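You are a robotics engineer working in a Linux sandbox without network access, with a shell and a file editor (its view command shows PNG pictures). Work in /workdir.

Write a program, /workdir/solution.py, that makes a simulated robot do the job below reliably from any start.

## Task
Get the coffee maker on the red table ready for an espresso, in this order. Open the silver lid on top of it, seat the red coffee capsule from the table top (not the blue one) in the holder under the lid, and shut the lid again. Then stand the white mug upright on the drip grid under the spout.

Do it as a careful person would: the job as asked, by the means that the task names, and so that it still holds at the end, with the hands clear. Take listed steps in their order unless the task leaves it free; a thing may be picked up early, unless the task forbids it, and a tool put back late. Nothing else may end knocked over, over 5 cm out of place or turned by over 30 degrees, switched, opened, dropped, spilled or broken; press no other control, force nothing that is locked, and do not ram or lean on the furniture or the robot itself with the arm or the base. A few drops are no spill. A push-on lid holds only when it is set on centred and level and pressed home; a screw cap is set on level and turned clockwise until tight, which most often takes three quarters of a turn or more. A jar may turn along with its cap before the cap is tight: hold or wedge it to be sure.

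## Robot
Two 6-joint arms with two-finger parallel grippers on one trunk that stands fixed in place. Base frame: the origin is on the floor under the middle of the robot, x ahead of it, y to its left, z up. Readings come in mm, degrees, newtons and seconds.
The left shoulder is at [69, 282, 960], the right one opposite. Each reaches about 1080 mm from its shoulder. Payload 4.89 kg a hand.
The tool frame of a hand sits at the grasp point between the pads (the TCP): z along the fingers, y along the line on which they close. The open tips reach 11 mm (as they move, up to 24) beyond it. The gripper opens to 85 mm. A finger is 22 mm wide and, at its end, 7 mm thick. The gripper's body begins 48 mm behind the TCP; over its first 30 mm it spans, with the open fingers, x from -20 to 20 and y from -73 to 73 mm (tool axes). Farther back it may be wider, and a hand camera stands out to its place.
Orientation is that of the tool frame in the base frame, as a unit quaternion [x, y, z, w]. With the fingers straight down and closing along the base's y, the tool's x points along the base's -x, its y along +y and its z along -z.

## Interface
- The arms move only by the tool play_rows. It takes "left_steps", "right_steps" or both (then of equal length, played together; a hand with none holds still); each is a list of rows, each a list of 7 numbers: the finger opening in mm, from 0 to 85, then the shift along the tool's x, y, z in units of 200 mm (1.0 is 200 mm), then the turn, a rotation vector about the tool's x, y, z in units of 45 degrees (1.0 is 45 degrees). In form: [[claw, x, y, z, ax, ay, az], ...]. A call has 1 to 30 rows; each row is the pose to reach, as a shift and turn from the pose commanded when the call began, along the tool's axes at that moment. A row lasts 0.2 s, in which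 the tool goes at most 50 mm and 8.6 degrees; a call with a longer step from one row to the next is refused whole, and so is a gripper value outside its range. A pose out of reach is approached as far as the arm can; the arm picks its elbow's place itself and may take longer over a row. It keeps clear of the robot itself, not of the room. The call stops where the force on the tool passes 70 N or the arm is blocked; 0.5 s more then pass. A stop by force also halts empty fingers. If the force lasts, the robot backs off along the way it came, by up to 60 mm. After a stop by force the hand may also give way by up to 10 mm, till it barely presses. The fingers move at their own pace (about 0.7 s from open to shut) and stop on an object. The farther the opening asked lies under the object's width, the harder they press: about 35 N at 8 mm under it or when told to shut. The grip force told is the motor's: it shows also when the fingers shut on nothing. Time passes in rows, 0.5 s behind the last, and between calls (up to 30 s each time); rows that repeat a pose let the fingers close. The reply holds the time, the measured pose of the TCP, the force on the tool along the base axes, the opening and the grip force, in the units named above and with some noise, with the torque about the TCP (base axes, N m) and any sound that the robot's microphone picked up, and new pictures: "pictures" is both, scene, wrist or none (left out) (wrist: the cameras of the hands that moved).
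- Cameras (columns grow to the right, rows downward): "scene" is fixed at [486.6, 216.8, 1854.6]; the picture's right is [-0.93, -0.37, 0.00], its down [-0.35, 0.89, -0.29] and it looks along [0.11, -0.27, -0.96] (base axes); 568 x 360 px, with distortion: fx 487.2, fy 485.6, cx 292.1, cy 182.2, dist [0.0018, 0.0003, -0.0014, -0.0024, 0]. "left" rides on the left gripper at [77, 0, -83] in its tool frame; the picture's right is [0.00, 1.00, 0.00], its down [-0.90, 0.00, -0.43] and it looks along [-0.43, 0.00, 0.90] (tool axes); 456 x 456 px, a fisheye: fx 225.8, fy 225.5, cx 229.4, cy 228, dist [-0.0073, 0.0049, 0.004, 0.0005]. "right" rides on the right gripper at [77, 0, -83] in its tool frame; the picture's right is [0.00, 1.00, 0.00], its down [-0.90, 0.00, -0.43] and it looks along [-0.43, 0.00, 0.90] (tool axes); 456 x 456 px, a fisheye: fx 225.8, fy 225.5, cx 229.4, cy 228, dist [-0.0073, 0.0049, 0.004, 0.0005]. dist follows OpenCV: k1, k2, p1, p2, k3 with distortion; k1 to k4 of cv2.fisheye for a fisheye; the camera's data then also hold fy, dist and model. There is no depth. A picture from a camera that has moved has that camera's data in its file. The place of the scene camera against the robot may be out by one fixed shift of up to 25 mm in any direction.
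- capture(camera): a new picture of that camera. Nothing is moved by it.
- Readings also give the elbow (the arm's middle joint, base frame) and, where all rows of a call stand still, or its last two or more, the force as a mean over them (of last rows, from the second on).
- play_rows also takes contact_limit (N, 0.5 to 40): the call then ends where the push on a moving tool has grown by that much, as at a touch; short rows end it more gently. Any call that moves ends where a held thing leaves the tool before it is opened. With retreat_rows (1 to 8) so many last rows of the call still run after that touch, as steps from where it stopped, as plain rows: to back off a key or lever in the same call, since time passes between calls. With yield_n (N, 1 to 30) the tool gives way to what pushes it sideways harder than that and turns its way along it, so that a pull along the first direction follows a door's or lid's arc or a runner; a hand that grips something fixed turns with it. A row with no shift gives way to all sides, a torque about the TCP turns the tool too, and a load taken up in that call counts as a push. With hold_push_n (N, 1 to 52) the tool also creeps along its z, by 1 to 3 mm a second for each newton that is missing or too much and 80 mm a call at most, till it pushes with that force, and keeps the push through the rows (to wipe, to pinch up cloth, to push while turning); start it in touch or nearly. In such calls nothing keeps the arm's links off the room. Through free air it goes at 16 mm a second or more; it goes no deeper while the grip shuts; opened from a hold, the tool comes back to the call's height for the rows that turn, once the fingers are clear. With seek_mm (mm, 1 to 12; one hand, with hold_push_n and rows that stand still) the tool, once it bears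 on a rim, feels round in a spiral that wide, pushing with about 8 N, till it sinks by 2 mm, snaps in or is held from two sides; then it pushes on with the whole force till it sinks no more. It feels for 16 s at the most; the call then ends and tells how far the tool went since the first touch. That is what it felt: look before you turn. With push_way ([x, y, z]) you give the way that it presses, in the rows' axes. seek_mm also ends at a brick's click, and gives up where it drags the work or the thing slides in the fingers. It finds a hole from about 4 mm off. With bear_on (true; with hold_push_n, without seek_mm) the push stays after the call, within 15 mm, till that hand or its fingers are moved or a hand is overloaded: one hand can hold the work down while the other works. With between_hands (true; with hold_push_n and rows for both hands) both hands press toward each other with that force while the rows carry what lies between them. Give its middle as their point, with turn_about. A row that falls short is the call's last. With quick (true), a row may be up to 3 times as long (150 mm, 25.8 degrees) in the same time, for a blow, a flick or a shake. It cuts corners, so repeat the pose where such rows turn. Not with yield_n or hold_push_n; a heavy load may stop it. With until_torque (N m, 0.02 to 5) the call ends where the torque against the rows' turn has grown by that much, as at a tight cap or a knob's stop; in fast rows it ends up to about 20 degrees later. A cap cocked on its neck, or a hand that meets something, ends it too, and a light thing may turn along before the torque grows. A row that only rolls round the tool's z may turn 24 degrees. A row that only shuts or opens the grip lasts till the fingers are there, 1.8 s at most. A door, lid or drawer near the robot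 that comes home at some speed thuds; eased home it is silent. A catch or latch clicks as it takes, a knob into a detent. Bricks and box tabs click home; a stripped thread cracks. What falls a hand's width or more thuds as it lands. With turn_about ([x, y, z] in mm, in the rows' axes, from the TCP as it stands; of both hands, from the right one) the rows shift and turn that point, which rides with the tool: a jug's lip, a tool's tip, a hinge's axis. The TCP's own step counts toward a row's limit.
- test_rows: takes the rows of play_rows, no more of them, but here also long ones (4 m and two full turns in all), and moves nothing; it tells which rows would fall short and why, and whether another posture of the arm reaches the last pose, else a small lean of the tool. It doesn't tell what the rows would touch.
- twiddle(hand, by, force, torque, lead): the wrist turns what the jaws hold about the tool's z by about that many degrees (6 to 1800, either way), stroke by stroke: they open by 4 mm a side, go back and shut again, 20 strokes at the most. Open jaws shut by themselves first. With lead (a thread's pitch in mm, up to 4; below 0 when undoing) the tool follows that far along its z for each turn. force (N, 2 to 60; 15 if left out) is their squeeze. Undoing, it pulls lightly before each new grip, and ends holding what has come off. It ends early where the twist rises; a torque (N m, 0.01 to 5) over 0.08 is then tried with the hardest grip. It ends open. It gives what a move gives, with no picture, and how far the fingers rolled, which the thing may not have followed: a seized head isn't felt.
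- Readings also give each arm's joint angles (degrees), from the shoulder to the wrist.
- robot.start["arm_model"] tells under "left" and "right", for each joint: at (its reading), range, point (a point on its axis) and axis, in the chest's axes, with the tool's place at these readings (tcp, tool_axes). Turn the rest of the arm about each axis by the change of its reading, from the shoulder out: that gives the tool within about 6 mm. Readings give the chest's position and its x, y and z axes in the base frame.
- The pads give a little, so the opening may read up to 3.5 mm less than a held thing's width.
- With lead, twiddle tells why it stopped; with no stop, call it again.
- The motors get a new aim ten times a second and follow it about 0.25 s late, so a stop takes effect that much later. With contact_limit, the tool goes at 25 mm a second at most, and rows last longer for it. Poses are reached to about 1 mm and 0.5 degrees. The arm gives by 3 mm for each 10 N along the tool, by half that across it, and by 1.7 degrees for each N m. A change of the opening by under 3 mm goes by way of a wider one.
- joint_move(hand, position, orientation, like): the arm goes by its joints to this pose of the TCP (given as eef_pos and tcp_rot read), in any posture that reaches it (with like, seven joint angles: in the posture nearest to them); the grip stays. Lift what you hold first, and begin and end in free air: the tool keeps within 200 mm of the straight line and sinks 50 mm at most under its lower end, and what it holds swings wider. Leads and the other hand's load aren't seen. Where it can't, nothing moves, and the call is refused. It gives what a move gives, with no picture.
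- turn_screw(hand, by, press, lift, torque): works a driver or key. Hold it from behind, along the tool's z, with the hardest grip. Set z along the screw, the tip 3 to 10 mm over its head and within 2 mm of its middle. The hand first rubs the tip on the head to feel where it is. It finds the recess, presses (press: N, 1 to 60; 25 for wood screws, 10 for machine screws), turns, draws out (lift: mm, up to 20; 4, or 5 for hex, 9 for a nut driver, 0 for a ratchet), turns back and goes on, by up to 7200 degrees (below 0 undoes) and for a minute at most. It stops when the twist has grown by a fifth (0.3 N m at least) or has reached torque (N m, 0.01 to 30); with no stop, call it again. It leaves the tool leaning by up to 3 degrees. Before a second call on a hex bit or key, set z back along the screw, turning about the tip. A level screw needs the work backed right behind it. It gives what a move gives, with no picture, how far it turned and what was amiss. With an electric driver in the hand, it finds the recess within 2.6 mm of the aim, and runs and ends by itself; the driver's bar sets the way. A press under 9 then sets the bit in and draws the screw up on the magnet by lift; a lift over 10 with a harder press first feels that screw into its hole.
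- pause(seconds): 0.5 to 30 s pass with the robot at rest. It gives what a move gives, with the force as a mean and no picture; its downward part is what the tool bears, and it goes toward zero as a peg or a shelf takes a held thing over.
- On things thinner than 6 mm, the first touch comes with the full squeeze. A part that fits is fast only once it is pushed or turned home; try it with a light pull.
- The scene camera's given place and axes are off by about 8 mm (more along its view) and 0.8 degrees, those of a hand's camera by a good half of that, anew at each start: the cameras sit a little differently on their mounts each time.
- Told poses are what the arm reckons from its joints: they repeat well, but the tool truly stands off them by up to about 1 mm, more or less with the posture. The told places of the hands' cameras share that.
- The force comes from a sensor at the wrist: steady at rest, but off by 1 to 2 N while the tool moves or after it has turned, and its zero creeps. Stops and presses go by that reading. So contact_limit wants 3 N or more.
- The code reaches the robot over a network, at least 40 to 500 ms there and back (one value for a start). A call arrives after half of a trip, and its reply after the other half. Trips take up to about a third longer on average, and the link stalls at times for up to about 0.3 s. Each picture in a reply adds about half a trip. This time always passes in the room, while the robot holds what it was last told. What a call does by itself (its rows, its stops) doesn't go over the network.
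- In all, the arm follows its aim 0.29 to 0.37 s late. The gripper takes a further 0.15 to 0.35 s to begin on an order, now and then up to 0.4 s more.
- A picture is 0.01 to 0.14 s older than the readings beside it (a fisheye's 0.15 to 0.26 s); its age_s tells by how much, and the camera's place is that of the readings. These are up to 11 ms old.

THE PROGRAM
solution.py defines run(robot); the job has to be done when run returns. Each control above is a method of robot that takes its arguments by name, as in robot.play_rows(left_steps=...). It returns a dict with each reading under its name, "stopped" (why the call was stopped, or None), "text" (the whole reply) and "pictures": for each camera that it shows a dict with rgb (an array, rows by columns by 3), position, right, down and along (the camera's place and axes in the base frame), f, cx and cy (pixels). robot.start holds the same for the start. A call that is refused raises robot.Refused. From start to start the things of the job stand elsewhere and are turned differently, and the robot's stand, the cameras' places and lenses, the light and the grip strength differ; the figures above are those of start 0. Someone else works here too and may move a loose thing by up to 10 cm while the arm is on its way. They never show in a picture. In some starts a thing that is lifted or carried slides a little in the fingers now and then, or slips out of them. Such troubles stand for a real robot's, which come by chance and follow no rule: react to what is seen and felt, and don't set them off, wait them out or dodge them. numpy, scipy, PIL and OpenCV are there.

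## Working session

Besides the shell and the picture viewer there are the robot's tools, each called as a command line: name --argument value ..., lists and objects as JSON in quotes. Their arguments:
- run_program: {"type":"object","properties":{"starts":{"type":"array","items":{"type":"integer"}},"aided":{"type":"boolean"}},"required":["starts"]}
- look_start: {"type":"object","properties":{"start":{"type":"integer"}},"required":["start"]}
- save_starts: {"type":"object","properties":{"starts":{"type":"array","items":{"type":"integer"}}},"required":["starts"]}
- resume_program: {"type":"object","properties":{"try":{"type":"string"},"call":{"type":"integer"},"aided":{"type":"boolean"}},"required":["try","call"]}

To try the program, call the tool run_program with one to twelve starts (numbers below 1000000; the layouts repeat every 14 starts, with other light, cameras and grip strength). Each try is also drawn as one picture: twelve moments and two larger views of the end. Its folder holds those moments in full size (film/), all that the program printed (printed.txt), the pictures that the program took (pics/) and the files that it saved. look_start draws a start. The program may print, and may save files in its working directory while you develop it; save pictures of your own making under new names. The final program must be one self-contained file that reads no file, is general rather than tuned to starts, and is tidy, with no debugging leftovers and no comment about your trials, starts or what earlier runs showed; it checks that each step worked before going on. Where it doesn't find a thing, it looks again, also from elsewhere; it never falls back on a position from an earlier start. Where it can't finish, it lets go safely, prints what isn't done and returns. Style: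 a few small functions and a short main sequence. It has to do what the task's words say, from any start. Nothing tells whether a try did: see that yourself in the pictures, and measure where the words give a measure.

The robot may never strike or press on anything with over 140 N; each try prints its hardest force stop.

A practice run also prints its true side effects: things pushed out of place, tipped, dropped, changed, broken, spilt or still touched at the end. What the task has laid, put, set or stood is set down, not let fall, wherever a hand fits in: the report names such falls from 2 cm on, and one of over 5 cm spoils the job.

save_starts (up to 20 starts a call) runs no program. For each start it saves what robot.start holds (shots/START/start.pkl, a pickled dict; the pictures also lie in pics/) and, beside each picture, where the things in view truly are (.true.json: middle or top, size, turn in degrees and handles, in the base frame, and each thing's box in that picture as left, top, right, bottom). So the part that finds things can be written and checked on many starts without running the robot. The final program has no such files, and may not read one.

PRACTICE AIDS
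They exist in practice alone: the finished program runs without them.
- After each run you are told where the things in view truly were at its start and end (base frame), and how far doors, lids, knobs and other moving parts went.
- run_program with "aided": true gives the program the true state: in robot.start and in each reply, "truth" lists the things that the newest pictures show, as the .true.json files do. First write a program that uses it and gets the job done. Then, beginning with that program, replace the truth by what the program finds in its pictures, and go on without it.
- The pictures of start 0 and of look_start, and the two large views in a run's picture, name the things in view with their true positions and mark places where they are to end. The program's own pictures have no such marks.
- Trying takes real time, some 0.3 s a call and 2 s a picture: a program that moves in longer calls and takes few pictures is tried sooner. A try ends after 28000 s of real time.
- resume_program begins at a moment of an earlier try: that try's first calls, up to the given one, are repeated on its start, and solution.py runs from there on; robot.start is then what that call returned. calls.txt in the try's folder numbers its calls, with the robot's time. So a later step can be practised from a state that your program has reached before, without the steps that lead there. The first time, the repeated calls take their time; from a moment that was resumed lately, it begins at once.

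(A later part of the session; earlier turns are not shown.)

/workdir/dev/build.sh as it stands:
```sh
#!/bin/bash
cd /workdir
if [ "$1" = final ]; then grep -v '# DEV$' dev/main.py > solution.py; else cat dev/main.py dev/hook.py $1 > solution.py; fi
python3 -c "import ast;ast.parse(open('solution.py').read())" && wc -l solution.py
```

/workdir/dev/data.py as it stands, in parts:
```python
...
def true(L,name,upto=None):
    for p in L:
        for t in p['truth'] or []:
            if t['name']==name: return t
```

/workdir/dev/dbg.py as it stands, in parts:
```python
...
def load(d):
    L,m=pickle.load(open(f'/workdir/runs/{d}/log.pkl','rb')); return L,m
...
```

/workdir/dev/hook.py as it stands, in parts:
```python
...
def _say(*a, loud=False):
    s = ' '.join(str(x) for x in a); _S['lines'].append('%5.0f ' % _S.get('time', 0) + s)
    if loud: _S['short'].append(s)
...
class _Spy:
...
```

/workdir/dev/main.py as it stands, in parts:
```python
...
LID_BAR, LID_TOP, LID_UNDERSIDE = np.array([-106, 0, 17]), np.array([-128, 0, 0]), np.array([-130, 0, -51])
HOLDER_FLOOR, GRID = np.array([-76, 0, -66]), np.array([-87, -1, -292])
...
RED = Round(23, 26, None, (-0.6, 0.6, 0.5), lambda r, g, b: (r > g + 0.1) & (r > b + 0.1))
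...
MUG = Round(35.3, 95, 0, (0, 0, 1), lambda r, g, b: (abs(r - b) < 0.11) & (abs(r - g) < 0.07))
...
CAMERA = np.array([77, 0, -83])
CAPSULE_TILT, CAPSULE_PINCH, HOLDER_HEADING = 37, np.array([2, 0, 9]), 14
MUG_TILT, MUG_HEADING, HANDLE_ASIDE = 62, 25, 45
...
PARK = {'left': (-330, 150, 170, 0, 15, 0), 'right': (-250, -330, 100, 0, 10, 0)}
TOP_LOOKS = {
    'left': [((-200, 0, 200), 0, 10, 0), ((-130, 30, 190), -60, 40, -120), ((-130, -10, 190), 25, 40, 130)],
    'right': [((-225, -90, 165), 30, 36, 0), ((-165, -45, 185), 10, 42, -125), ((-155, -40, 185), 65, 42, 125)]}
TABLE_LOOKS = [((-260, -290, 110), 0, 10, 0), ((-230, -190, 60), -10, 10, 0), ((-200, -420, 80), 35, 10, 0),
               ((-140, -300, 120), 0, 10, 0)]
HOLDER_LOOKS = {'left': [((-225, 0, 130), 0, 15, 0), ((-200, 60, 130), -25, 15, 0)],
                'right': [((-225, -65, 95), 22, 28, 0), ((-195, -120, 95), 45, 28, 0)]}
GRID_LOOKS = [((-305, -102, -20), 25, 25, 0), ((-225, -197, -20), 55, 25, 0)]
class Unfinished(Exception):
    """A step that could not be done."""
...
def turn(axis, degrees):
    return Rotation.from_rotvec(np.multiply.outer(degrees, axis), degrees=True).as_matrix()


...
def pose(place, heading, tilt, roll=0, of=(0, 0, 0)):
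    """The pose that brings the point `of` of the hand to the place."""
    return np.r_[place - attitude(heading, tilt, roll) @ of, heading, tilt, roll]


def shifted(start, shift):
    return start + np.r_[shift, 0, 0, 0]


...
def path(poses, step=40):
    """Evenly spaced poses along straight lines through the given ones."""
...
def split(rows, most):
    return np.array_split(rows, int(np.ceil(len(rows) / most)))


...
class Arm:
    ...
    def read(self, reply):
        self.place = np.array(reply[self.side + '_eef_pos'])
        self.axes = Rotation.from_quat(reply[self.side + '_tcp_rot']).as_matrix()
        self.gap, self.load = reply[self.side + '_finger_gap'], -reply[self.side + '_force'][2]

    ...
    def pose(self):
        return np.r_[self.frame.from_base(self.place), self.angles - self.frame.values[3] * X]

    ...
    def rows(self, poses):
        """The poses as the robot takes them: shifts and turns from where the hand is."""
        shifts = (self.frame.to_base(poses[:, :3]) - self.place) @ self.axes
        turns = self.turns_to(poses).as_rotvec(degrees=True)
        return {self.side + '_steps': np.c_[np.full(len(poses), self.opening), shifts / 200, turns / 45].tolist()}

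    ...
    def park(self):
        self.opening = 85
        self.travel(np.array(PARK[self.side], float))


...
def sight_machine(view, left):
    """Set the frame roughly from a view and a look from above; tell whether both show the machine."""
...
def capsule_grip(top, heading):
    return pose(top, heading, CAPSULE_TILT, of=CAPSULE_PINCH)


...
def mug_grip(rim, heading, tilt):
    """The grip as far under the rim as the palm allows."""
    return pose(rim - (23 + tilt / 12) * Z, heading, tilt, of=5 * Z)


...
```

```bash
cd /workdir && cat runs/026_start322/calls.txt; ls runs/026_start322/pics; for f in runs/026_start322/pics/*.json; do python3 -c "
import json,sys,numpy as np
j=json.load(open('$f')); print('$f'.split('/')[-1], np.round(j['position']), np.round(j['along'],2), np.round(j['right'],2))"; done; cat dev/hook.py; python3 dev/check.py 026
```

```text
1 14.0 s play_rows
2 14.1 s capture
3 16.4 s play_rows
4 16.4 s capture
5 20.4 s play_rows
6 24.3 s play_rows
7 24.4 s capture
8 28.5 s play_rows
9 32.6 s play_rows
10 36.5 s play_rows
11 36.6 s capture
12 36.7 s test_rows
13 38.5 s play_rows
14 39.4 s play_rows
15 40.4 s play_rows
16 41.3 s play_rows
17 42.2 s play_rows
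000_left.json
000_left.png
000_right.json
000_right.png
000_scene.json
000_scene.png
003_left.json
003_left.png
005_left.json
005_left.png
009_left.json
009_left.png
015_left.json
015_left.png
000_left.json [ 327.  250. 1375.] [ 0.43  0.   -0.9 ] [-0.  1.  0.]
000_right.json [ 297. -104. 1402.] [ 0.43  0.   -0.9 ] [0. 1. 0.]
000_scene.json [ 457. -231. 1809.] [ 0.26  0.39 -0.89] [ 0.83 -0.55  0.  ]
003_left.json [ 575.  135. 1290.] [ 0.61  0.   -0.79] [-0.  1.  0.]
005_left.json [ 595.  129. 1223.] [ 0.58 -0.   -0.81] [0. 1. 0.]
009_left.json [ 666.  160. 1213.] [ 0.53 -0.17 -0.83] [-0.76  0.33 -0.56]
015_left.json [ 666.  119. 1213.] [ 0.47 -0.14 -0.87] [ 0.81 -0.33  0.49]


# ---- development only
import pickle as _pickle
np.set_printoptions(precision=1, suppress=True, linewidth=200)
_S = {'T': {}, 'log': [], 'lines': [], 'short': []}
def _say(*a, loud=False):
    s = ' '.join(str(x) for x in a); _S['lines'].append('%5.0f ' % _S.get('time', 0) + s)
    if loud: _S['short'].append(s)
def _name(thing): return {id(RED): 'red', id(BLUE): 'blue', id(MUG): 'mug', id(HOLDER): 'holder', id(SEATED): 'red'}[id(thing)]
def _true(name):
    T = _S['T']
    if name == 'red' and 'coffee capsule' in T: return np.array(T['coffee capsule']['centre']) + [0, 0, 13]
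    if name == 'holder' and 'capsule holder' in T: return np.array(T['capsule holder']['top']) + [0, 0, 7]
    if name == 'mug' and 'mug' in T:
        t = T['mug']; a = np.radians(t['yaw']); return np.array(t['centre']) + [-18 * np.cos(a), -18 * np.sin(a), 47.5]
def _piv(frame):
    t = _S['T'].get('coffee maker lid')
    return np.r_[frame.values[:3] - t['pivot'], frame.values[3]] if t else frame.values
def dev(tag, **k):
    if tag == 'start': _S['frame'] = k['frame']
    elif tag == 'find':
        n = _name(k['thing']); t = _true(n); ok = k['score'] + k['share'] > 1.35
        e = None if t is None else _S['frame'].to_base(k['top']) - t
        _say('  find', n, k['top'], 'score %.2f share %.2f r %.1f' % (k['score'], k['share'], k['radius']), 'OK' if ok else 'no', 'err', e, 'pic', len(_S['log']) - 1)
    elif tag == 'move':
        a = k['arm']; r = k['reply']; off = a.pose[:3] - k['goal'][:3]; held = ''
        for n, w in (('coffee capsule', 47), ('mug', 78)):
            if a.side == 'right' and a.opening < w - 5 and a.holds(w) and n in _S['T']:
                t = _S['T'][n]; held = ('held', a.axes.T @ (np.array(t['centre']) - a.place), 'tilt', t['tilt'])
        odd = bool(r['stopped']) and not (k['guard'] and k['guard'] in (4, 8)) or (not r['stopped'] and np.linalg.norm(off) > 8)
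        _say('  move', a.side, a.pose, 'off', off, 'gap', a.gap, 'F', r[a.side + '_force'], 'guard', k['guard'], (r['stopped'] or '').replace('the force on the tool changed by as much as was asked; the commanded pose now lies on the row\'s line, as far along as the tool got', 'T').replace(' (right hand)', ''), *held, loud=odd)
    elif tag == 'grip': _say('  grip', k['arm'].side, k['arm'].opening, k['arm'].gap)
    elif tag == 'top': _say('  top', np.round(k['shares'], 2).tolist())
    elif tag == 'rough': _say('rough %.2f' % k['score'], k['place'], k['degrees'])
    elif tag == 'near': _say('near %.2f' % k['score'], _piv(k['frame']))
    elif tag == 'calibrated':
        _say('mounts', k['left'].mount, k['right'].mount); _say('cal', _piv(k['frame']), loud=True)
        _S['mounts'] = (k['left'].mount.copy(), k['right'].mount.copy(), k['frame'].values.copy())
    elif tag == 'lid': _say('lid %.1f' % k['angle'], k['fits'], _piv(k['frame']), _S['T'].get('coffee maker lid', {}).get('now'), loud=True)
    elif tag == 'clearest': _say('  clearest', k['poses'][0], k['poses'][-1], 'cost %.0f' % k['arm'].crowding(*k['poses']).max())
    elif tag == 'study':
        n = _name(k['thing']); t = _true(n); h = k['arm'].table.handle
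        _say(n, k['top'][:2].round(), '' if t is None else (_S['frame'].to_base(k['top']) - t)[:2], *(('h', h, _S['T'].get('mug', {}).get('yaw', '')) if n == 'mug' else ()), loud=True)
    elif tag == 'travel': _say('  travel', (k['route'][0] - k['arm'].pose)[:3], (k['route'][1] - k['route'][2])[:3], 'cost max %.0f sum %.0f' % (k['cost'].max(), k['cost'].sum()))
    elif tag == 'done': _say('DONE', k['name'])
class _Spy:
    def __init__(s, robot): s._r = robot; s._note(robot.start)
    def _note(s, rep):
        _S['time'] = rep.get('time', _S.get('time', 0))
        for t in (rep.get('truth') or [])[::-1]: _S['T'][t['name']] = t
        for name, p in (rep.get('pictures') or {}).items():
            _S['log'].append(dict(p, side=name, truth=rep.get('truth'), line=len(_S['lines']), frame=_S['frame'].values.copy() if 'frame' in _S else None))
        for l in (rep.get('text') or '').split('\n'):
            if 'sound' in l or 'heard' in l or 'thud' in l: _say('SOUND', l, loud=True)
    def __getattr__(s, n):
        f = getattr(s._r, n)
        if n in ('start', 'Refused'): return f
        def g(**k):
            rep = f(**k); s._note(rep)
            if n == 'pause': _say('  load', rep['right_force'])
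            return rep
        return g
_run = run
def run(robot):
    try: _run(_Spy(robot))
    finally:
        open('trace.txt', 'w').write('\n'.join(_S['lines'])); _pickle.dump((_S['log'], _S.get('mounts')), open('log.pkl', 'wb'))
        T = _S['T']; tray = [t for n, t in T.items() if 'stand' in n]
        if tray and 'coffee maker lid' in T: _S['short'].insert(0, 'tray %s' % (np.array(tray[0]['top']) - T['coffee maker lid']['pivot'] - GRID)[:2])
        import re as _re
        print(_re.sub(r' +', ' ', _re.sub(r'move |off \[.*?\]|F \[.*?\]|stopped in row|; the commanded pose is now the measured one', '', ' | '.join(_S['short'])))[:700])
312 capsule approaches 1 holder looks 1 mug top grips 1 side grips 1 left pics 7 
313 capsule approaches 1 holder looks 1 mug top grips 1 side grips 1 left pics 7 
314 capsule approaches 2 holder looks 1 mug top grips 1 side grips 1 left pics 7 
315 capsule approaches 2 holder looks 1 mug top grips 1 side grips 1 left pics 7 
316 capsule approaches 1 holder looks 1 mug top grips 1 side grips 1 left pics 7 
317 capsule approaches 1 holder looks 1 mug top grips 1 side grips 1 left pics 7 
318 capsule approaches 1 holder looks 1 mug top grips 1 side grips 1 left pics 7 
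319 capsule approaches 1 holder looks 1 mug top grips 1 side grips 2 left pics 7 
320 capsule approaches 1 holder looks 1 mug top grips 1 side grips 1 left pics 7 
321 capsule approaches 1 holder looks 1 mug top grips 1 side grips 1 left pics 7 
322 capsule approaches 0 holder looks 0 mug top grips 0 side grips 0 left pics 5 Not done: open the lid, seat the red capsule, shut the lid, stand the mug on the grid (row 1 steps f
323 capsule approaches 1 holder looks 1 mug top grips 1 side grips 1 left pics 7 
```

View /workdir/runs/026_start322/film.png

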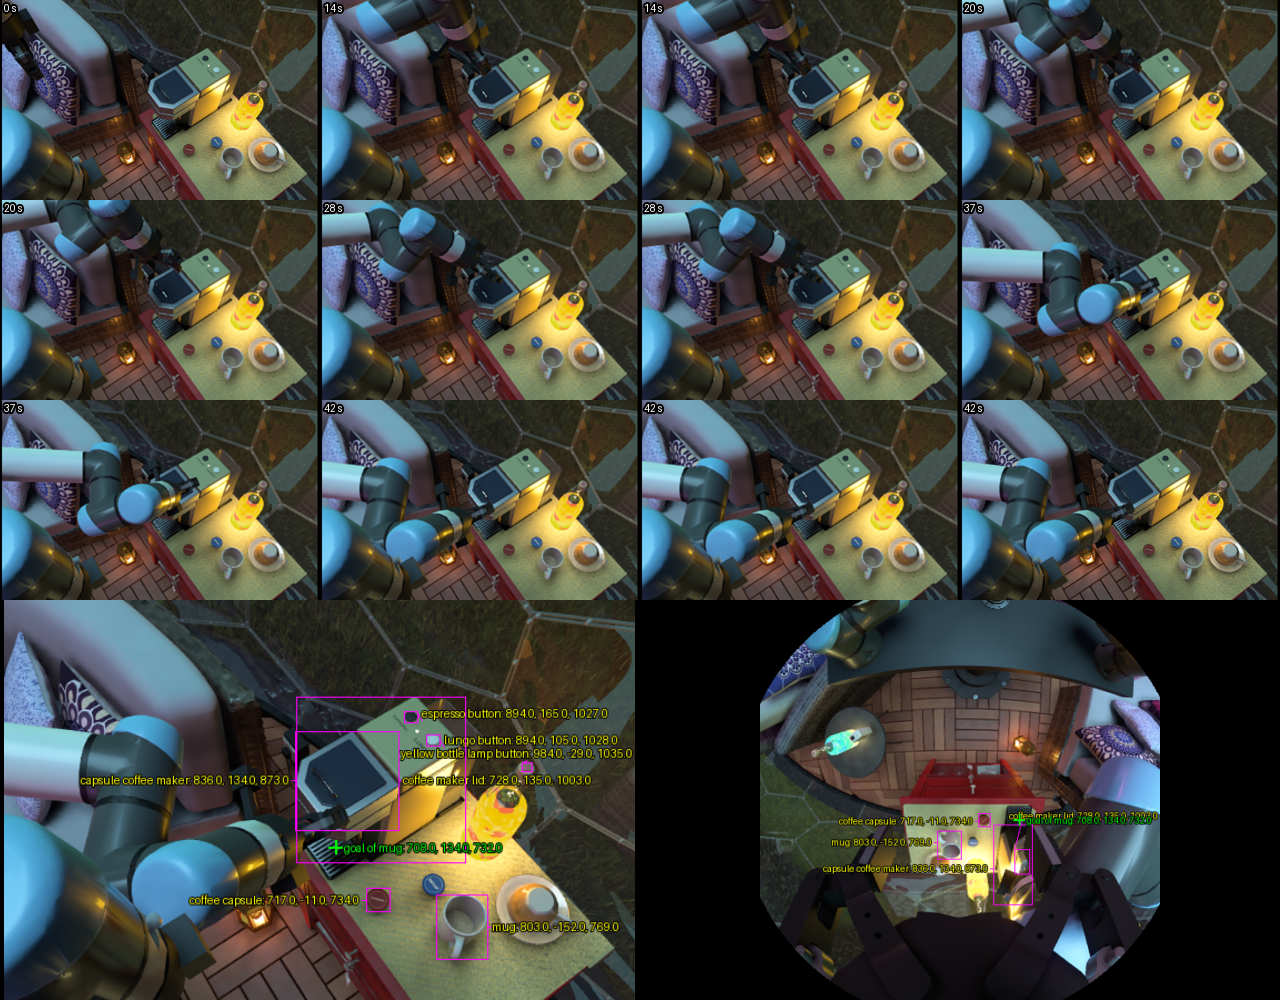

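```bash
cd /workdir && cp solution.py dev/final_b.py && cp dev/main.py dev/main_v4.py && cat > dev/verbose.py <<'EOF'

_g0 = _Spy.__getattr__
def _ga(s, n):
    f = _g0(s, n)
    if n in ('start', 'Refused', 'capture'): return f
    def g(**k):
        try: rep = f(**k)
        except Exception as e:
            _say('REFUSED', n, e); raise
        _say('TEXT', n, {a: (len(v) if isinstance(v, list) else v) for a, v in k.items()}, rep['text'].replace('\n', ' // ')[:900])
        return rep
    return g
_Spy.__getattr__ = _ga
def open_lid(left, right): raise Unfinished('dev stop')
EOF
dev/build.sh dev/verbose.py
```

```text
900 solution.py
```

run_program --starts '[322]' --aided true

```text
start 322: the program ran to its end; ended at 42 s after 18 calls; force stops 0; side effects: none; picture: runs/027_start322/film.png
truly, at the start (base frame, mm): coffee maker lid middle [728.0, 135.0, 1003.0], turned to -0.0 degrees (shut 0.0, open 100.0); coffee capsule middle [717.0, -11.0, 734.0], turned -49.0 degrees; mug middle [803.0, -152.0, 769.0], turned -140.0 degrees; coffee maker cup stand top [708.0, 134.0, 732.0], turned -90.0 degrees
truly, at the end (base frame, mm): coffee maker lid middle [728.0, 135.0, 1003.0], turned to -0.0 degrees (shut 0.0, open 100.0); coffee capsule middle [717.0, -11.0, 734.0], turned -49.0 degrees; mug middle [803.0, -152.0, 769.0], turned -140.0 degrees; coffee maker cup stand top [708.0, 134.0, 732.0], turned -90.0 degrees; lungo button middle [894.0, 105.0, 1028.0], slid to -0.0 (shut 0.0, open 2.0); espresso button middle [894.0, 165.0, 1027.0], slid to -0.0 (shut 0.0, open 2.0); capsule coffee maker middle [836.0, 134.0, 873.0], turned -90.0 degrees; yellow bottle lamp button middle [984.0, -29.0, 1035.0], slid to -0.0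 (shut 0.0, open 2.0)
truly, parts that move: coffee maker lid turns from 0 (shut) to 100 (open) degrees: -0 at the start, -0 to -0 on the way, -0 at the end; lungo button slides from 0 (shut) to 2 (open) mm: -0 at the start, -0 to -0 on the way, -0 at the end; espresso button slides from 0 (shut) to 2 (open) mm: -0 at the start, -0 to -0 on the way, -0 at the end; yellow bottle lamp button slides from 0 (shut) to 2 (open) mm: -0 at the start, -0 to -0 on the way, -0 at the end
Not done: open the lid, seat the red capsule, shut the lid, stand the mug on the grid (row 1 steps farther than a row can; nothing moved).
tray [0. 0.] | left [-204.5 -90.5 135.4 24. 39. 125. ] gap 85.2 guard None | left [-204.4 -90.7 135.5 24. 39. 125. ] gap 85.2 guard 10 | right [-420.6 -229.3 294.8 0. 0.2 0. ] gap 85.2 guard 10
```

```bash
cd /workdir && cp dev/final_b.py solution.py; cut -c1-1100 runs/027_start322/trace.txt | tail -32
```

```text
    0 rough 0.84 [ 795.  135. 1040.] 0
   14 TEXT play_rows {'left_steps': 10, 'contact_limit': 12} time: 13.8 // left_eef_pos: [667.6, 135.4, 1224.8] // left_tcp_rot: [-0.001, 0.994, 0.001, 0.106] // left_force: [0.2, 0.2, 0.3] // left_mean force: [0.29, 0.58, 0.57] // left_moment: [-0.02, 0.03, 0.01] // left_finger_gap: 85.2 // left_grip_force: 0.0 // left_joint angles: [14.8, 17.6, 0.0, 61.3, 90.6, 93.2, 14.5] // left_elbow: [181.9, 380.8, 1365.0] // right_eef_pos: [374.4, -103.3, 1317.8] // right_tcp_rot: [0.0, 1.0, 0.001, 0.002] // right_force: [0.5, 0.3, 0.2] // right_mean force: [0.01, 0.24, 0.47] // right_moment: [-0.03, 0.08, 0.0] // right_finger_gap: 85.2 // right_grip_force: 0.0 // right_joint angles: [27.7, -3.5, 0.0, 67.0, 63.7, 90.0, 27.8] // right_elbow: [34.0, -426.1, 1384.1] // left joints allow a turn about the tool's z of: [190.0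, -160.0] // chest position: [-0.1, 0.0, 960.1] // chest axes: [[1.0, 0.0, 0.0], [0.0, 1.0, 0.0], [0.0, 0.0, 1.0]]
   14   move left [-127.4    0.4  184.8    0.    12.     0. ] off [ 0.   0.4 -0. ] gap 85.2 F [0.2, 0.2, 0.3] guard 12 
   14 near 0.79 [ 0. -9. -1.  0.]
   16 TEXT play_rows {'left_steps': 4} time: 16.0 // left_eef_pos: [684.8, 125.5, 1155.1] // left_tcp_rot: [-0.001, 0.996, 0.001, 0.085] // left_force: [0.7, 0.3, 1.0] // left_mean force: [0.71, 0.24, 0.64] // left_moment: [-0.04, 0.12, 0.0] // left_finger_gap: 85.2 // left_grip_force: 0.0 // left_joint angles: [15.0, 20.7, 0.0, 66.5, 96.5, 92.6, 14.9] // left_elbow: [203.1, 373.9, 1357.9] // right_eef_pos: [374.4, -103.3, 1317.8] // right_tcp_rot: [0.0, 1.0, 0.001, 0.002] // right_force: [0.5, -0.6, -0.5] // right_mean force: [0.43, -0.46, -0.31] // right_moment: [0.1, 0.07, 0.0] // right_finger_gap: 85.2 // right_grip_force: 0.0 // right_joint angles: [27.7, -3.5, 0.0, 67.0, 63.7, 90.0, 27.8] // right_elbow: [34.0, -426.1, 1384.1] // left joints allow a turn about the tool's z of: [190.0, -160.0] // chest position: [-0.1, 0.0, 960.1] // chest axes: [[1.0, 0.0, 0.0], [0.0, 1.0, 0.0], [0.0, 0.0, 1.0]]
   16   move left [-110.2   -0.5  132.1    0.    10.     0. ] off [-0.4 -0.5  0.5] gap 85.2 F [0.7, 0.3, 1.0] guard None 
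   20 TEXT play_rows {'left_steps': 16} time: 20.0 // left_eef_pos: [711.6, 148.3, 1138.4] // left_tcp_rot: [-0.267, 0.937, -0.17, 0.15] // left_force: [-0.8, -0.3, 1.8] // left_moment: [0.03, -0.01, 0.06] // left_finger_gap: 85.2 // left_grip_force: 0.1 // left_joint angles: [8.0, 14.5, 0.0, 83.8, 122.4, 79.4, 42.0] // left_elbow: [165.1, 398.0, 1370.9] // right_eef_pos: [374.4, -103.3, 1317.8] // right_tcp_rot: [0.0, 1.0, 0.001, 0.002] // right_force: [-0.1, 0.1, -0.1] // right_moment: [-0.01, 0.01, 0.0] // right_finger_gap: 85.2 // right_grip_force: 0.1 // right_joint angles: [27.7, -3.5, 0.0, 67.0, 63.7, 90.0, 27.8] // right_elbow: [34.0, -426.1, 1384.1] // left joints allow a turn about the tool's z of: [210.0, -130.0] // chest position: [-0.1, 0.0, 960.1] // chest axes: [[1.0, 0.0, 0.0], [0.0, 1.0, 0.0], [0.0, 0.0, 1.0]]
   20   move left [-83.4  22.3 115.4 -32.   26.  -64. ] off [ 0.2 -0.2 -0.5] gap 85.2 F [-0.8, -0.3, 1.8] guard None 
   24 TEXT play_rows {'left_steps': 16} time: 23.9 // left_eef_pos: [734.5, 169.2, 1125.3] // left_tcp_rot: [-0.47, 0.814, -0.342, 0.003] // left_force: [-1.4, -0.3, 2.6] // left_mean force: [-1.46, -0.5, 2.84] // left_moment: [0.09, 0.01, 0.13] // left_finger_gap: 85.2 // left_grip_force: 0.1 // left_joint angles: [-1.6, 16.3, 0.0, 87.7, 125.9, 55.8, 65.1] // left_elbow: [179.2, 416.0, 1367.9] // right_eef_pos: [374.4, -103.3, 1317.8] // right_tcp_rot: [0.0, 1.0, 0.001, 0.002] // right_force: [-0.1, -0.3, -0.8] // right_mean force: [-0.07, 0.01, -0.95] // right_moment: [0.03, 0.0, 0.0] // right_finger_gap: 85.2 // right_grip_force: 0.1 // right_joint angles: [27.7, -3.5, 0.0, 67.0, 63.7, 90.0, 27.8] // right_elbow: [34.0, -426.1, 1384.1] // left joints allow a turn about the tool's z of: [240.0, -110.0] // chest position: [-0.1, 0.0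, 960.1] // chest axes: [[1.0, 0.0, 0.0], [0.0, 1.0, 0.0], [0.0, 0.0, 1.0]]
   24   move left [ -60.5   43.2  102.3  -60.    40.  -120. ] off [-0.2  0.5  0.6] gap 85.2 F [-1.4, -0.3, 2.6] guard None 
   28 TEXT play_rows {'left_steps': 17} time: 28.2 // left_eef_pos: [724.2, 133.5, 1122.4] // left_tcp_rot: [-0.012, 0.939, -0.176, 0.295] // left_force: [0.1, 1.8, 0.4] // left_moment: [-0.18, 0.03, -0.13] // left_finger_gap: 85.2 // left_grip_force: 0.0 // left_joint angles: [7.9, 14.0, 0.0, 94.8, 146.7, 75.9, 14.3] // left_elbow: [161.0, 399.2, 1371.9] // right_eef_pos: [374.4, -103.3, 1317.8] // right_tcp_rot: [0.0, 1.0, 0.001, 0.002] // right_force: [0.8, -0.3, 0.3] // right_moment: [0.04, 0.13, 0.0] // right_finger_gap: 85.2 // right_grip_force: 0.0 // right_joint angles: [27.7, -3.5, 0.0, 67.0, 63.7, 90.0, 27.8] // right_elbow: [34.0, -426.1, 1384.1] // left joints allow a turn about the tool's z of: [190.0, -160.0] // chest position: [-0.1, 0.0, 960.1] // chest axes: [[1.0, 0.0, 0.0], [0.0, 1.0, 0.0], [0.0, 0.0, 1.0]]
   28   move left [-70.8   7.5  99.4 -29.9  40.  -31.5] off [ 0.5 -0.2 -0.2] gap 85.2 F [0.1, 1.8, 0.4] guard None 
   32 TEXT play_rows {'left_steps': 17} time: 32.3 // left_eef_pos: [712.5, 97.8, 1119.8] // left_tcp_rot: [0.449, 0.827, 0.163, 0.296] // left_force: [2.2, 2.7, -1.3] // left_moment: [-0.15, 0.05, -0.24] // left_finger_gap: 85.2 // left_grip_force: 0.1 // left_joint angles: [19.9, 17.3, 0.0, 90.6, 145.7, 102.7, -41.4] // left_elbow: [176.0, 370.0, 1366.1] // right_eef_pos: [374.4, -103.2, 1317.8] // right_tcp_rot: [0.0, 1.0, 0.001, 0.002] // right_force: [0.6, 0.3, -0.2] // right_moment: [-0.05, 0.1, 0.01] // right_finger_gap: 85.2 // right_grip_force: 0.1 // right_joint angles: [27.7, -3.5, 0.0, 67.0, 63.7, 90.0, 27.8] // right_elbow: [34.0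, -426.1, 1384.1] // left joints allow a turn about the tool's z of: [130.0, -210.0] // chest position: [-0.1, 0.0, 960.1] // chest axes: [[1.0, 0.0, 0.0], [0.0, 1.0, 0.0], [0.0, 0.0, 1.0]]
   32   move left [-82.5 -28.2  96.8   0.2  40.   57.1] off [-0.3 -0.5 -0. ] gap 85.2 F [2.2, 2.7, -1.3] guard None 
   36 TEXT play_rows {'left_steps': 16} time: 36.2 // left_eef_pos: [703.8, 69.2, 1117.2] // left_tcp_rot: [0.744, 0.573, 0.335, 0.075] // left_force: [4.1, 0.6, -3.6] // left_mean force: [4.01, 1.23, -3.53] // left_moment: [0.3, 0.09, 0.1] // left_finger_gap: 85.2 // left_grip_force: 0.1 // left_joint angles: [27.8, 23.4, 0.0, 80.4, 130.9, 121.0, -84.6] // left_elbow: [205.9, 335.2, 1350.3] // right_eef_pos: [374.4, -103.4, 1317.8] // right_tcp_rot: [0.0, 1.0, 0.001, 0.002] // right_force: [-0.5, 0.4, -0.2] // right_mean force: [-0.42, 0.23, -0.41] // right_moment: [-0.04, -0.06, 0.0] // right_finger_gap: 85.2 // right_grip_force: 0.0 // right_joint angles: [27.7, -3.5, 0.0, 67.0, 63.7, 90.0, 27.8] // right_elbow: [34.0, -426.1, 1384.1] // left joints allow a turn about the tool's z of: [90.0, -260.0] // chest position: [-0.1, 0.0, 960.1] // chest axes: [[1.0, 0.0, 0.0], [0.0, 1.0, 0.0], [0.0, 0.0, 1.0]]
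   36   move left [-91.2 -56.8  94.2  25.   40.  130. ] off [-0.1  0.1 -0.4] gap 85.2 F [4.1, 0.6, -3.6] guard None 
   36 TEXT test_rows {'left_steps': 3} every row is in reach
   36   travel [-110.  -40.   40.] [0. 0. 0.] cost max 66 sum 66
   38 TEXT play_rows {'left_steps': 17} time: 38.2 // left_eef_pos: [590.5, 35.5, 1158.4] // left_tcp_rot: [0.734, 0.589, 0.327, 0.083] // left_force: [3.8, 2.0, -2.5] // left_moment: [0.1, 0.14, -0.03] // left_finger_gap: 85.2 // left_grip_force: 0.0 // left_joint angles: [35.9, 13.6, 0.0, 85.9, 121.6, 123.5, -73.3] // left_elbow: [137.0, 356.0, 1372.8] // left hand out of reach, approached as far as the arm can: row 5 (row 5: the arm would meet the other arm; short by 4.0 mm and 2.0 degrees) // right_eef_pos: [374.3, -103.3, 1317.9] // right_tcp_rot: [0.0, 1.0, 0.001, 0.002] // right_force: [0.6, 0.2, -0.1] // right_moment: [-0.03, 0.09, -0.01] // right_finger_gap: 85.2 // right_grip_force: 0.0 // right_joint angles: [27.7, -3.5, 0.0, 67.0, 63.7, 90.0, 27.8] // right_elbow: [34.0, -426.1, 1384.1] // left joints allow a turn about the tool's z of: [100.0, -240.0] // chest position: [-0.1, 0.0, 960.1] // chest axes: [[1.0, 0.0
   38   move left [-204.5  -90.5  135.4   24.    39.   125. ] off [  61.1 -117.1  -16.7] gap 85.2 F [3.8, 2.0, -2.5] guard None 
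   38 REFUSED play_rows row 1 steps farther than a row can; nothing moved
   39 TEXT play_rows {'left_steps': 1} time: 39.4 // left_eef_pos: [590.6, 35.3, 1158.5] // left_tcp_rot: [0.734, 0.589, 0.327, 0.083] // left_force: [4.0, 1.9, -2.8] // left_mean force: [3.92, 1.85, -2.69] // left_moment: [0.11, 0.14, -0.02] // left_finger_gap: 85.2 // left_grip_force: 0.0 // left_joint angles: [35.9, 13.6, 0.0, 86.0, 121.7, 123.6, -73.4] // left_elbow: [137.0, 356.0, 1372.8] // right_eef_pos: [374.4, -103.2, 1317.8] // right_tcp_rot: [0.0, 1.0, 0.001, 0.002] // right_force: [0.4, 0.1, -0.5] // right_mean force: [0.47, -0.04, -0.36] // right_moment: [-0.02, 0.04, -0.01] // right_finger_gap: 85.2 // right_grip_force: 0.1 // right_joint angles: [27.7, -3.5, 0.0, 67.0, 63.7, 90.0, 27.8] // right_elbow: [34.0, -426.1, 1384.1] // left joints allow a turn about the tool's z of: [100.0, -240.0] // chest position: [-0.1, 0.0, 960.1] // chest axes: [[1.0, 0.0, 0.0], [0.0, 1.0, 0.0], [0.0, 0.0, 1.0]]
   39   grip left 85 85.2
   40 TEXT play_rows {'left_steps': 6, 'contact_limit': 10} time: 40.3 // left_eef_pos: [590.6, 35.3, 1158.5] // left_tcp_rot: [0.734, 0.589, 0.327, 0.083] // left_force: [0.0, 0.1, 0.0] // left_moment: [-0.01, 0.0, -0.01] // left_finger_gap: 85.2 // left_grip_force: 0.0 // left_joint angles: [35.9, 13.6, 0.0, 86.0, 121.7, 123.6, -73.4] // left_elbow: [137.0, 356.0, 1372.8] // left hand out of reach, approached as far as the arm can: row 1 (row 1: the arm would meet the other arm; short by 18.0 mm and 2.0 degrees) // right_eef_pos: [374.4, -103.2, 1317.8] // right_tcp_rot: [0.0, 1.0, 0.001, 0.002] // right_force: [0.5, -0.1, -0.4] // right_moment: [0.0, 0.07, -0.01] // right_finger_gap: 85.2 // right_grip_force: 0.0 // right_joint angles: [27.7, -3.5, 0.0, 66.9, 63.7,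 90.0, 27.8] // right_elbow: [34.0, -426.1, 1384.1] // left joints allow a turn about the tool's z of: [100.0, -240.0] // chest position: [-0.1, 0.0, 960.1] // chest axes: [[1.0, 0.0
   40   move left [-204.4  -90.7  135.5   24.    39.   125. ] off [ 40.3  18.  -54.4] gap 85.2 F [0.0, 0.1, 0.0] guard 10 
   41 TEXT play_rows {'right_steps': 1} time: 41.2 // left_eef_pos: [590.6, 35.3, 1158.5] // left_tcp_rot: [0.734, 0.589, 0.327, 0.083] // left_force: [-0.4, -0.2, -0.1] // left_mean force: [-0.14, 0.1, 0.05] // left_moment: [0.02, -0.05, -0.01] // left_finger_gap: 85.2 // left_grip_force: 0.1 // left_joint angles: [35.9, 13.6, 0.0, 86.0, 121.7, 123.6, -73.4] // left_elbow: [137.0, 356.0, 1372.8] // right_eef_pos: [374.4, -103.3, 1317.8] // right_tcp_rot: [0.0, 1.0, 0.001, 0.002] // right_force: [0.5, -0.2, -0.3] // right_mean force: [0.49, -0.17, -0.35] // right_moment: [0.03, 0.09, -0.01] // right_finger_gap: 85.2 // right_grip_force: 0.0 // right_joint angles: [27.7, -3.5, 0.0, 67.0, 63.7, 90.0, 27.8] // right_elbow: [34.0, -426.1, 1384.1] // right joints allow a turn about the tool's z of: [0.0, -100.0] // chest position: [-0.1, 0.0, 960.1] // chest axes: [[1.0, 0.0, 0.0], [0.0, 1.0, 0.0], [0.0, 0.0, 1.0]]
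   41   grip right 85 85.2
   42 TEXT play_rows {'right_steps': 6, 'contact_limit': 10} time: 42.2 // left_eef_pos: [590.6, 35.3, 1158.5] // left_tcp_rot: [0.734, 0.589, 0.327, 0.083] // left_force: [-0.2, -0.1, -0.2] // left_moment: [0.02, -0.04, 0.0] // left_finger_gap: 85.2 // left_grip_force: 0.0 // left_joint angles: [35.9, 13.6, 0.0, 86.0, 121.7, 123.6, -73.4] // left_elbow: [137.0, 356.0, 1372.8] // right_eef_pos: [374.4, -103.3, 1317.8] // right_tcp_rot: [0.0, 1.0, 0.001, 0.002] // right_force: [0.2, 0.0, -0.2] // right_moment: [0.01, 0.03, 0.0] // right_finger_gap: 85.2 // right_grip_force: 0.0 // right_joint angles: [27.7, -3.5, 0.0, 67.0, 63.7, 90.0, 27.8] // right_elbow: [34.0, -426.1, 1384.1] // right hand out of reach, approached as far as the arm can: row 1 (row 1: the arm would meet the other arm; short by 18.0 mm and 0.0 degrees) // right joints allow a turn about the tool's z of: [0.0, -100.0] // chest position: [-0.1, 0.0, 960.1] // chest axes: [[1.0, 0.0
   42   move right [-420.6 -229.3  294.8    0.     0.2    0. ] off [  0.3   0.  -70. ] gap 85.2 F [0.2, 0.0, -0.2] guard 10 
```

```bash
cd /workdir && python3 - <<'EOF'
import pickle,glob,numpy as np,json
np.set_printoptions(precision=0,suppress=True,linewidth=200)
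R=[];L=[];P=[]
for f in sorted(glob.glob('shots/*/start.pkl'),key=lambda f:int(f.split('/')[1])):
    s=pickle.load(open(f,'rb')); n=int(f.split('/')[1])
    T=json.load(open(f'shots/{n%14}/pics/000_scene.true.json'))['things']
    piv=np.array([t for t in T if t['name']=='coffee maker lid'][0]['pivot'])
    R.append(s['right_eef_pos']);L.append(s['left_eef_pos']);P.append(piv)
    if n<14 or n>230: print(n,np.array(s['left_eef_pos']),s['left_tcp_rot'],np.array(s['right_eef_pos']),s['right_tcp_rot'],piv, s['chest position'])
R,L,P=map(np.array,(R,L,P))
print(len(R)); 
for n,a in (('R',R),('L',L),('P',P),('R-P',R-P),('L-P',L-P)): print(n,a.min(0),a.max(0))
EOF
grep -n "DETOURS\|PARK\|def move" -n dev/main.py; sed -n '/def move/,/def park/p' dev/main.py; sed -n '/^def rough_sightings/,/^def lift_lid/p' dev/main.py
```

```text
0 [ 465.  313. 1264.] [0.0, 1.0, 0.0, 0.0] [ 373. -107. 1239.] [0.0, 1.0, 0.0, 0.0] [ 795.  135. 1024.] [0.0, -0.0, 960.0]
1 [ 500.  254. 1240.] [0.0, 1.0, 0.0, 0.0] [ 451. -147. 1240.] [0.0, 1.0, 0.0, 0.001] [ 895.  135. 1024.] [0.1, -0.1, 960.0]
2 [ 403.  250. 1270.] [0.002, 1.0, 0.001, 0.001] [ 366. -127. 1324.] [0.0, 1.0, 0.001, 0.0] [ 845.  185. 1024.] [-0.2, 0.0, 959.8]
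3 [ 471.  304. 1268.] [0.0, 1.0, 0.0, 0.0] [ 365. -130. 1282.] [-0.001, 1.0, 0.002, 0.0] [ 795.  135. 1024.] [0.0, 0.2, 960.0]
4 [ 415.  230. 1270.] [0.0, 1.0, 0.0, 0.0] [ 379.  -82. 1300.] [0.0, 1.0, 0.002, 0.001] [ 845.  185. 1024.] [-0.1, -0.0, 959.9]
5 [ 434.  190. 1239.] [0.0, 1.0, 0.0, 0.0] [ 436. -188. 1263.] [0.0, 1.0, 0.0, 0.0] [ 795.  135. 1024.] [-0.1, -0.0, 959.9]
6 [ 330.  204. 1328.] [0.001, 1.0, 0.0, 0.0] [ 374. -102. 1239.] [0.0, 1.0, 0.0, 0.0] [ 895.  235. 1024.] [0.1, 0.1, 960.3]
7 [ 400.  256. 1290.] [0.0, 1.0, 0.0, 0.0] [ 382.  -69. 1239.] [0.001, 1.0, 0.0, 0.0] [ 845.  185. 1024.] [0.1, 0.0, 960.0]
8 [ 352.  164. 1333.] [0.0, 1.0, 0.0, 0.0] [ 448. -153. 1240.] [0.0, 1.0, 0.0, 0.0] [ 895.  135. 1024.] [0.1, -0.2, 960.1]
9 [ 497.  259. 1239.] [0.0, 1.0, 0.0, 0.0] [ 371. -113. 1303.] [0.0, 1.0, 0.0, 0.0] [ 845.  185. 1024.] [-0.2, 0.1, 960.0]
10 [ 431.  199. 1265.] [0.0, 1.0, 0.0, 0.0] [ 449. -152. 1240.] [0.0, 1.0, 0.0, 0.001] [ 845.  135. 1024.] [-0.2, -0.0, 960.0]
11 [ 486.  279. 1240.] [0.001, 1.0, 0.0, 0.0] [ 364. -135. 1312.] [0.001, 1.0, 0.0, 0.001] [ 795.  135. 1024.] [-0.1, -0.1, 959.9]
12 [ 328.  206. 1350.] [0.0, 1.0, 0.0, 0.0] [ 372. -108. 1239.] [0.0, 1.0, 0.0, 0.0] [ 845.  135. 1024.] [-0.0, 0.0, 960.0]
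13 [ 339.  188. 1307.] [0.0, 1.0, 0.0, 0.0] [ 379.  -84. 1275.] [0.0, 1.0, 0.0, -0.001] [ 795.  135. 1024.] [0.0, 0.1, 960.1]
231 [ 323.  214. 1310.] [0.0, 1.0, 0.0, 0.0] [ 381.  -73. 1240.] [0.0, 1.0, 0.0, 0.0] [ 845.  185. 1024.] [-0.1, 0.0, 960.0]
232 [ 409.  240. 1287.] [0.0, 1.0, 0.0, 0.0] [ 365. -127. 1293.] [-0.002, 1.0, -0.001, -0.001] [ 895.  135. 1024.] [0.0, 0.0, 960.0]
233 [ 388.  273. 1283.] [0.0, 1.0, 0.0, 0.001] [ 382.  -69. 1239.] [0.0, 1.0, 0.0, 0.0] [ 845.  185. 1024.] [-0.0, 0.1, 960.1]
234 [ 344.  179. 1293.] [0.0, 1.0, -0.001, 0.0] [ 374. -103. 1273.] [0.0, 1.0, 0.0, 0.0] [ 845.  135. 1024.] [0.3, 0.0, 960.1]
235 [ 433.  193. 1271.] [0.0, 1.0, 0.0, 0.0] [ 364. -132. 1270.] [-0.001, 1.0, 0.0, 0.001] [ 795.  135. 1024.] [-0.1, -0.0, 959.7]
236 [ 429.  202. 1239.] [0.0, 1.0, -0.001, -0.001] [ 376.  -92. 1312.] [0.0, 1.0, 0.0, -0.001] [ 845.  135. 1024.] [0.2, 0.2, 960.0]
237 [ 330.  203. 1322.] [0.0, 1.0, 0.0, 0.0] [ 379.  -84. 1239.] [0.001, 1.0, 0.0, 0.0] [ 795.  135. 1024.] [-0.0, 0.0, 960.0]
238 [ 466.  311. 1240.] [0.0, 1.0, 0.0, 0.0] [ 373. -108. 1239.] [0.0, 1.0, -0.001, -0.001] [ 795.  135. 1024.] [-0.0, -0.1, 960.1]
239 [ 433.  193. 1264.] [0.0, 1.0, 0.0, 0.0] [ 366. -128. 1319.] [0.0, 1.0, 0.0, 0.0] [ 895.  135. 1024.] [-0.2, 0.0, 960.0]
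60
R [ 358. -188. 1239.] [ 454.  -53. 1325.]
L [ 322.  154. 1239.] [ 513.  331. 1350.]
P [ 795.  135. 1024.] [ 895.  235. 1024.]
R-P [-538. -349.  215.] [-341. -219.  301.]
L-P [-565.  -48.  215.] [-309.  178.  326.]
49:DETOURS = [(0, 0, 0), (0, 0, 80), (0, -70, 40), (-110, -40, 40)]
52:PARK = {'left': (-330, 150, 170, 0, 15, 0), 'right': (-250, -330, 100, 0, 10, 0)}
410:    def move(self, *poses, opening=None, step=40, guard=None):
440:        routes = [(shifted(self.pose, a), shifted(goal, b), goal) for a, b in product(DETOURS, repeat=2)]
461:        self.travel(np.array(PARK[self.side], float))
    def move(self, *poses, opening=None, step=40, guard=None):
        """Go through the poses, stopping at a push of `guard` newtons; tell whether the hand got there."""
        self.opening = self.opening if opening is None else opening
        limit = {'contact_limit': guard} if guard else {}
        for part in split(path([self.pose, *poses, poses[-1], poses[-1]], step), 24):
            reply = self.robot.play_rows(**self.rows(part), **limit)
            self.read(reply)
            self.angles = part[self.turns_to(part).magnitude().argmin(), 3:] + self.frame.values[3] * X
            dev('move', arm=self, reply=reply, goal=part[-1], guard=guard)  # DEV
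            if reply['stopped']:
                return False
        return np.linalg.norm((self.pose - poses[-1])[:3]) < 8

    def grip(self, opening):
        self.opening = opening
        self.read(self.robot.play_rows(**{self.side + '_steps': [[opening, 0, 0, 0, 0, 0, 0]]}))
        dev('grip', arm=self)  # DEV

    def holds(self, width):
        return width - 4.5 < self.gap < width + 2.5

    def look(self):
        return View(self.robot.capture(camera=self.side)['pictures'][self.side], self.frame, self.mount)

    def crowding(self, *poses):
        """The cost of nearness to things at each step of the way through the poses."""
        return self.table.crowding(hand_points(path(poses, 20), self.opening))

    def travel(self, goal, step=40):
        """Go to a pose straight, or by a detour that keeps the hand clearer of things; gently where it is tight."""
        routes = [(shifted(self.pose, a), shifted(goal, b), goal) for a, b in product(DETOURS, repeat=2)]
        routes.sort(key=lambda route: (self.crowding(self.pose, *route) + 4).sum())
        route = next((route for route in routes if self.reaches(*route)), routes[0])
        costs = self.crowding(self.pose, *route)
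        dev('travel', cost=costs, route=route, arm=self)  # DEV
        return self.move(*route, step=step, guard=12 if costs.max() > costs[0] + 120 else None)

    def clearest(self, options):
        """Of the options (a cost and poses to pass through), the poses of the best one that is in reach."""
        ranked = sorted(options, key=lambda option: option[0] + self.crowding(*option[1]).max())
        best = next((poses for _, poses in ranked if self.reaches(*poses)), None)
        if best is None:
            raise Unfinished('there is no way to reach it')
        dev('clearest', arm=self, poses=best)  # DEV
        return best

    def rise(self, height):
        return self.move(shifted(self.pose, height * Z), step=20)

    def park(self):
def rough_sightings(robot, left, right):
    """Views that may show the machine: the scene camera's and the hands', then again with the arms elsewhere."""
    yield from (View(robot.start['pictures'][name], left.frame) for name in ('scene', 'left', 'right'))
    for ahead, aside, tilt in (380, 420, 25), (520, 180, 15), (520, 420, 15):
        for arm, y in (left, aside), (right, -aside):
            arm.move(pose(arm.frame.from_base(np.array([ahead, y, 1300])), 0, tilt))
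        yield from (View(robot.capture(camera='scene')['pictures']['scene'], left.frame), left.look(), right.look())


def sight_machine(view, left):
    """Set the frame roughly from a view and a look from above; tell whether both show the machine."""
    frame = left.frame
    score, place, degrees = match_top(view, frame.from_base(np.array([800, 50, 0])), 420,
                                      range(860, 1200, 30), range(-48, 49, 6), 5)
    dev('rough', score=score, place=place, degrees=degrees)  # DEV
    if score < 0.7:
        return False
    frame.values[:] = *place, degrees
    left.move(pose((-220, 0, 250), 0, 12, of=CAMERA), guard=12)
    score, place, degrees = match_top(left.look(), np.zeros(3), 100, range(-75, 61, 5), range(-9, 10, 3), 3)
    frame.values[:] = *frame.to_base(place - 2 * Z), frame.values[3] + degrees
    dev('near', score=score, frame=frame)  # DEV
    return score > 0.7


def locate_machine(robot, left, right):
    """Find the machine, and fit its place together with the mounts of both hand cameras."""
    frame = left.frame
    for view in rough_sightings(robot, left, right):
        if sight_machine(view, left):
            views = []
            for arm in left, right:
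                for look in TOP_LOOKS[arm.side]:
                    arm.move(pose(*look, of=CAMERA))
                    views.append(arm.look())
                arm.park()
            mounts = [(arm.mount, (2.5, 2.5, 5, 0.3, 0.3, 0.3)) for arm in (left, right)]
            if fit_top(views, [(frame.values, (15, 15, 15, 4)), *mounts]):
                dev('calibrated', frame=frame, left=left, right=right)  # DEV
                return
        frame.values[:], left.mount[:], right.mount[:] = 0, 0, 0
    raise Unfinished('the coffee maker was not found')


def lift_lid(arm):
```

```bash
cd /workdir && python3 - <<'EOF'
s=open('dev/main.py').read()
s=s.replace("""            if reply['stopped']:
                return False
        return np.linalg.norm((self.pose - poses[-1])[:3]) < 8
""","""            if reply['stopped'] or 'out of reach' in reply['text']:
                break
        return not reply['stopped'] and np.linalg.norm((self.pose - poses[-1])[:3]) < 8
""")
s=s.replace("'right': (-250, -330, 100, 0, 10, 0)}","'right': (-300, -440, 150, 0, 10, 0)}")
s=s.replace("""        if sight_machine(view, left):
            views = []
""","""        if sight_machine(view, left):
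            right.park()
            views = []
""")
open('dev/main.py','w').write(s)
EOF
diff dev/main_v4.py dev/main.py
cat > dev/reach.py <<'EOF'

def _report(arm, name, poses):
    t = arm.robot.test_rows(**arm.rows(np.array(poses, float)))['text']
    if 'every row is in reach' not in t: _say('REACH', arm.frame.values[:2].round(), name, t.replace('\n', ' // ')[:260])
def open_lid(left, right):
    f = left.frame; true = f.values.copy()
    for x, y in product((745, 795, 845, 895, 945), (85, 135, 235, 285)):
        f.values[:2] = x, y
        at_bar = lambda angle, back=0: pose(turn(Y, angle) @ LID_BAR, 0, 15 - 0.3 * angle, 90, of=(15 + back) * Z)
        under = lambda angle, off=0: pose(turn(Y, angle) @ (LID_UNDERSIDE - off * Z), 0, 70, of=24 * Z)
        def over(angle, off=0):
            tilt = np.interp(angle, (0, 50, 100), (5, 15, 32))
            return pose(turn(Y, angle) @ (LID_TOP + off * Z), 0, tilt, of=(11 * np.clip((angle + tilt) / 40, 0, 1), 0, 24))
        _report(left, 'L looks', path([pose(*l, of=CAMERA) for l in TOP_LOOKS['left']], 400)[::4])
        _report(left, 'L open', [at_bar(0, 70), at_bar(0), at_bar(25), pose((-230, 0, 110), 0, 45), shifted(under(25, 19), -40 * X), under(25), under(60), under(98), np.array(PARK['left'])])
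        _report(left, 'L shut', [pose((-150, 0, 220), 0, 32), shifted(over(100, 18), (-15, 0, 50)), over(100), over(70), over(40), over(0)])
        _report(right, 'R looks', path([right.pose] + [pose(*l, of=CAMERA) for l in TOP_LOOKS['right']], 400)[::4])
        seat = capsule_grip(HOLDER_FLOOR + RED.height * Z, HOLDER_HEADING)
        _report(right, 'R seat', [np.array(PARK['right']), shifted(seat, (-15, -170, 32)), shifted(seat, (-15, 0, 32)), seat] + [pose(*l, of=CAMERA) for l in HOLDER_LOOKS['right']])
        goal = mug_grip(GRID + MUG.height * Z, MUG_HEADING, MUG_TILT)
        _report(right, 'R mug', [pose(*l, of=CAMERA) for l in TABLE_LOOKS] + [shifted(goal, (0, -300, 0)), shifted(goal, (0, -150, 0)), goal] + [pose(*l, of=CAMERA) for l in GRID_LOOKS])
    f.values[:] = true
    raise Unfinished('dev stop')
EOF
dev/build.sh dev/reach.py
```

```text
52c52
< PARK = {'left': (-330, 150, 170, 0, 15, 0), 'right': (-250, -330, 100, 0, 10, 0)}
---
> PARK = {'left': (-330, 150, 170, 0, 15, 0), 'right': (-300, -440, 150, 0, 10, 0)}
419,421c419,421
<             if reply['stopped']:
<                 return False
<         return np.linalg.norm((self.pose - poses[-1])[:3]) < 8
---
>             if reply['stopped'] or 'out of reach' in reply['text']:
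>                 break
>         return not reply['stopped'] and np.linalg.norm((self.pose - poses[-1])[:3]) < 8
495a496
>             right.park()
910 solution.py
```

run_program --starts '[322]' --aided true

```text
start 322: the program ran to its end; ended at 99 s after 150 calls; force stops 0; side effects: none; picture: runs/028_start322/film.png
truly, at the start (base frame, mm): coffee maker lid middle [728.0, 135.0, 1003.0], turned to -0.0 degrees (shut 0.0, open 100.0); coffee capsule middle [717.0, -11.0, 734.0], turned -49.0 degrees; mug middle [803.0, -152.0, 769.0], turned -140.0 degrees; coffee maker cup stand top [708.0, 134.0, 732.0], turned -90.0 degrees
truly, at the end (base frame, mm): coffee maker lid middle [728.0, 135.0, 1003.0], turned to -0.0 degrees (shut 0.0, open 100.0); coffee capsule middle [717.0, -11.0, 734.0], turned -49.0 degrees; mug middle [803.0, -152.0, 769.0], turned -140.0 degrees; coffee maker cup stand top [708.0, 134.0, 732.0], turned -90.0 degrees
truly, parts that move: coffee maker lid turns from 0 (shut) to 100 (open) degrees: -0 at the start, -0 to -0 on the way, -0 at the end; lungo button slides from 0 (shut) to 2 (open) mm: -0 at the start, -0 to -0 on the way, -0 at the end; espresso button slides from 0 (shut) to 2 (open) mm: -0 at the start, -0 to -0 on the way, -0 at the end; yellow bottle lamp button slides from 0 (shut) to 2 (open) mm: -0 at the start, -0 to -0 on the way, -0 at the end
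Not done: open the lid, seat the red capsule, shut the lid, stand the mug on the grid (dev stop).
tray [0. 0.] | cal [ 1.1 -0. -0.4 -0.9]
```

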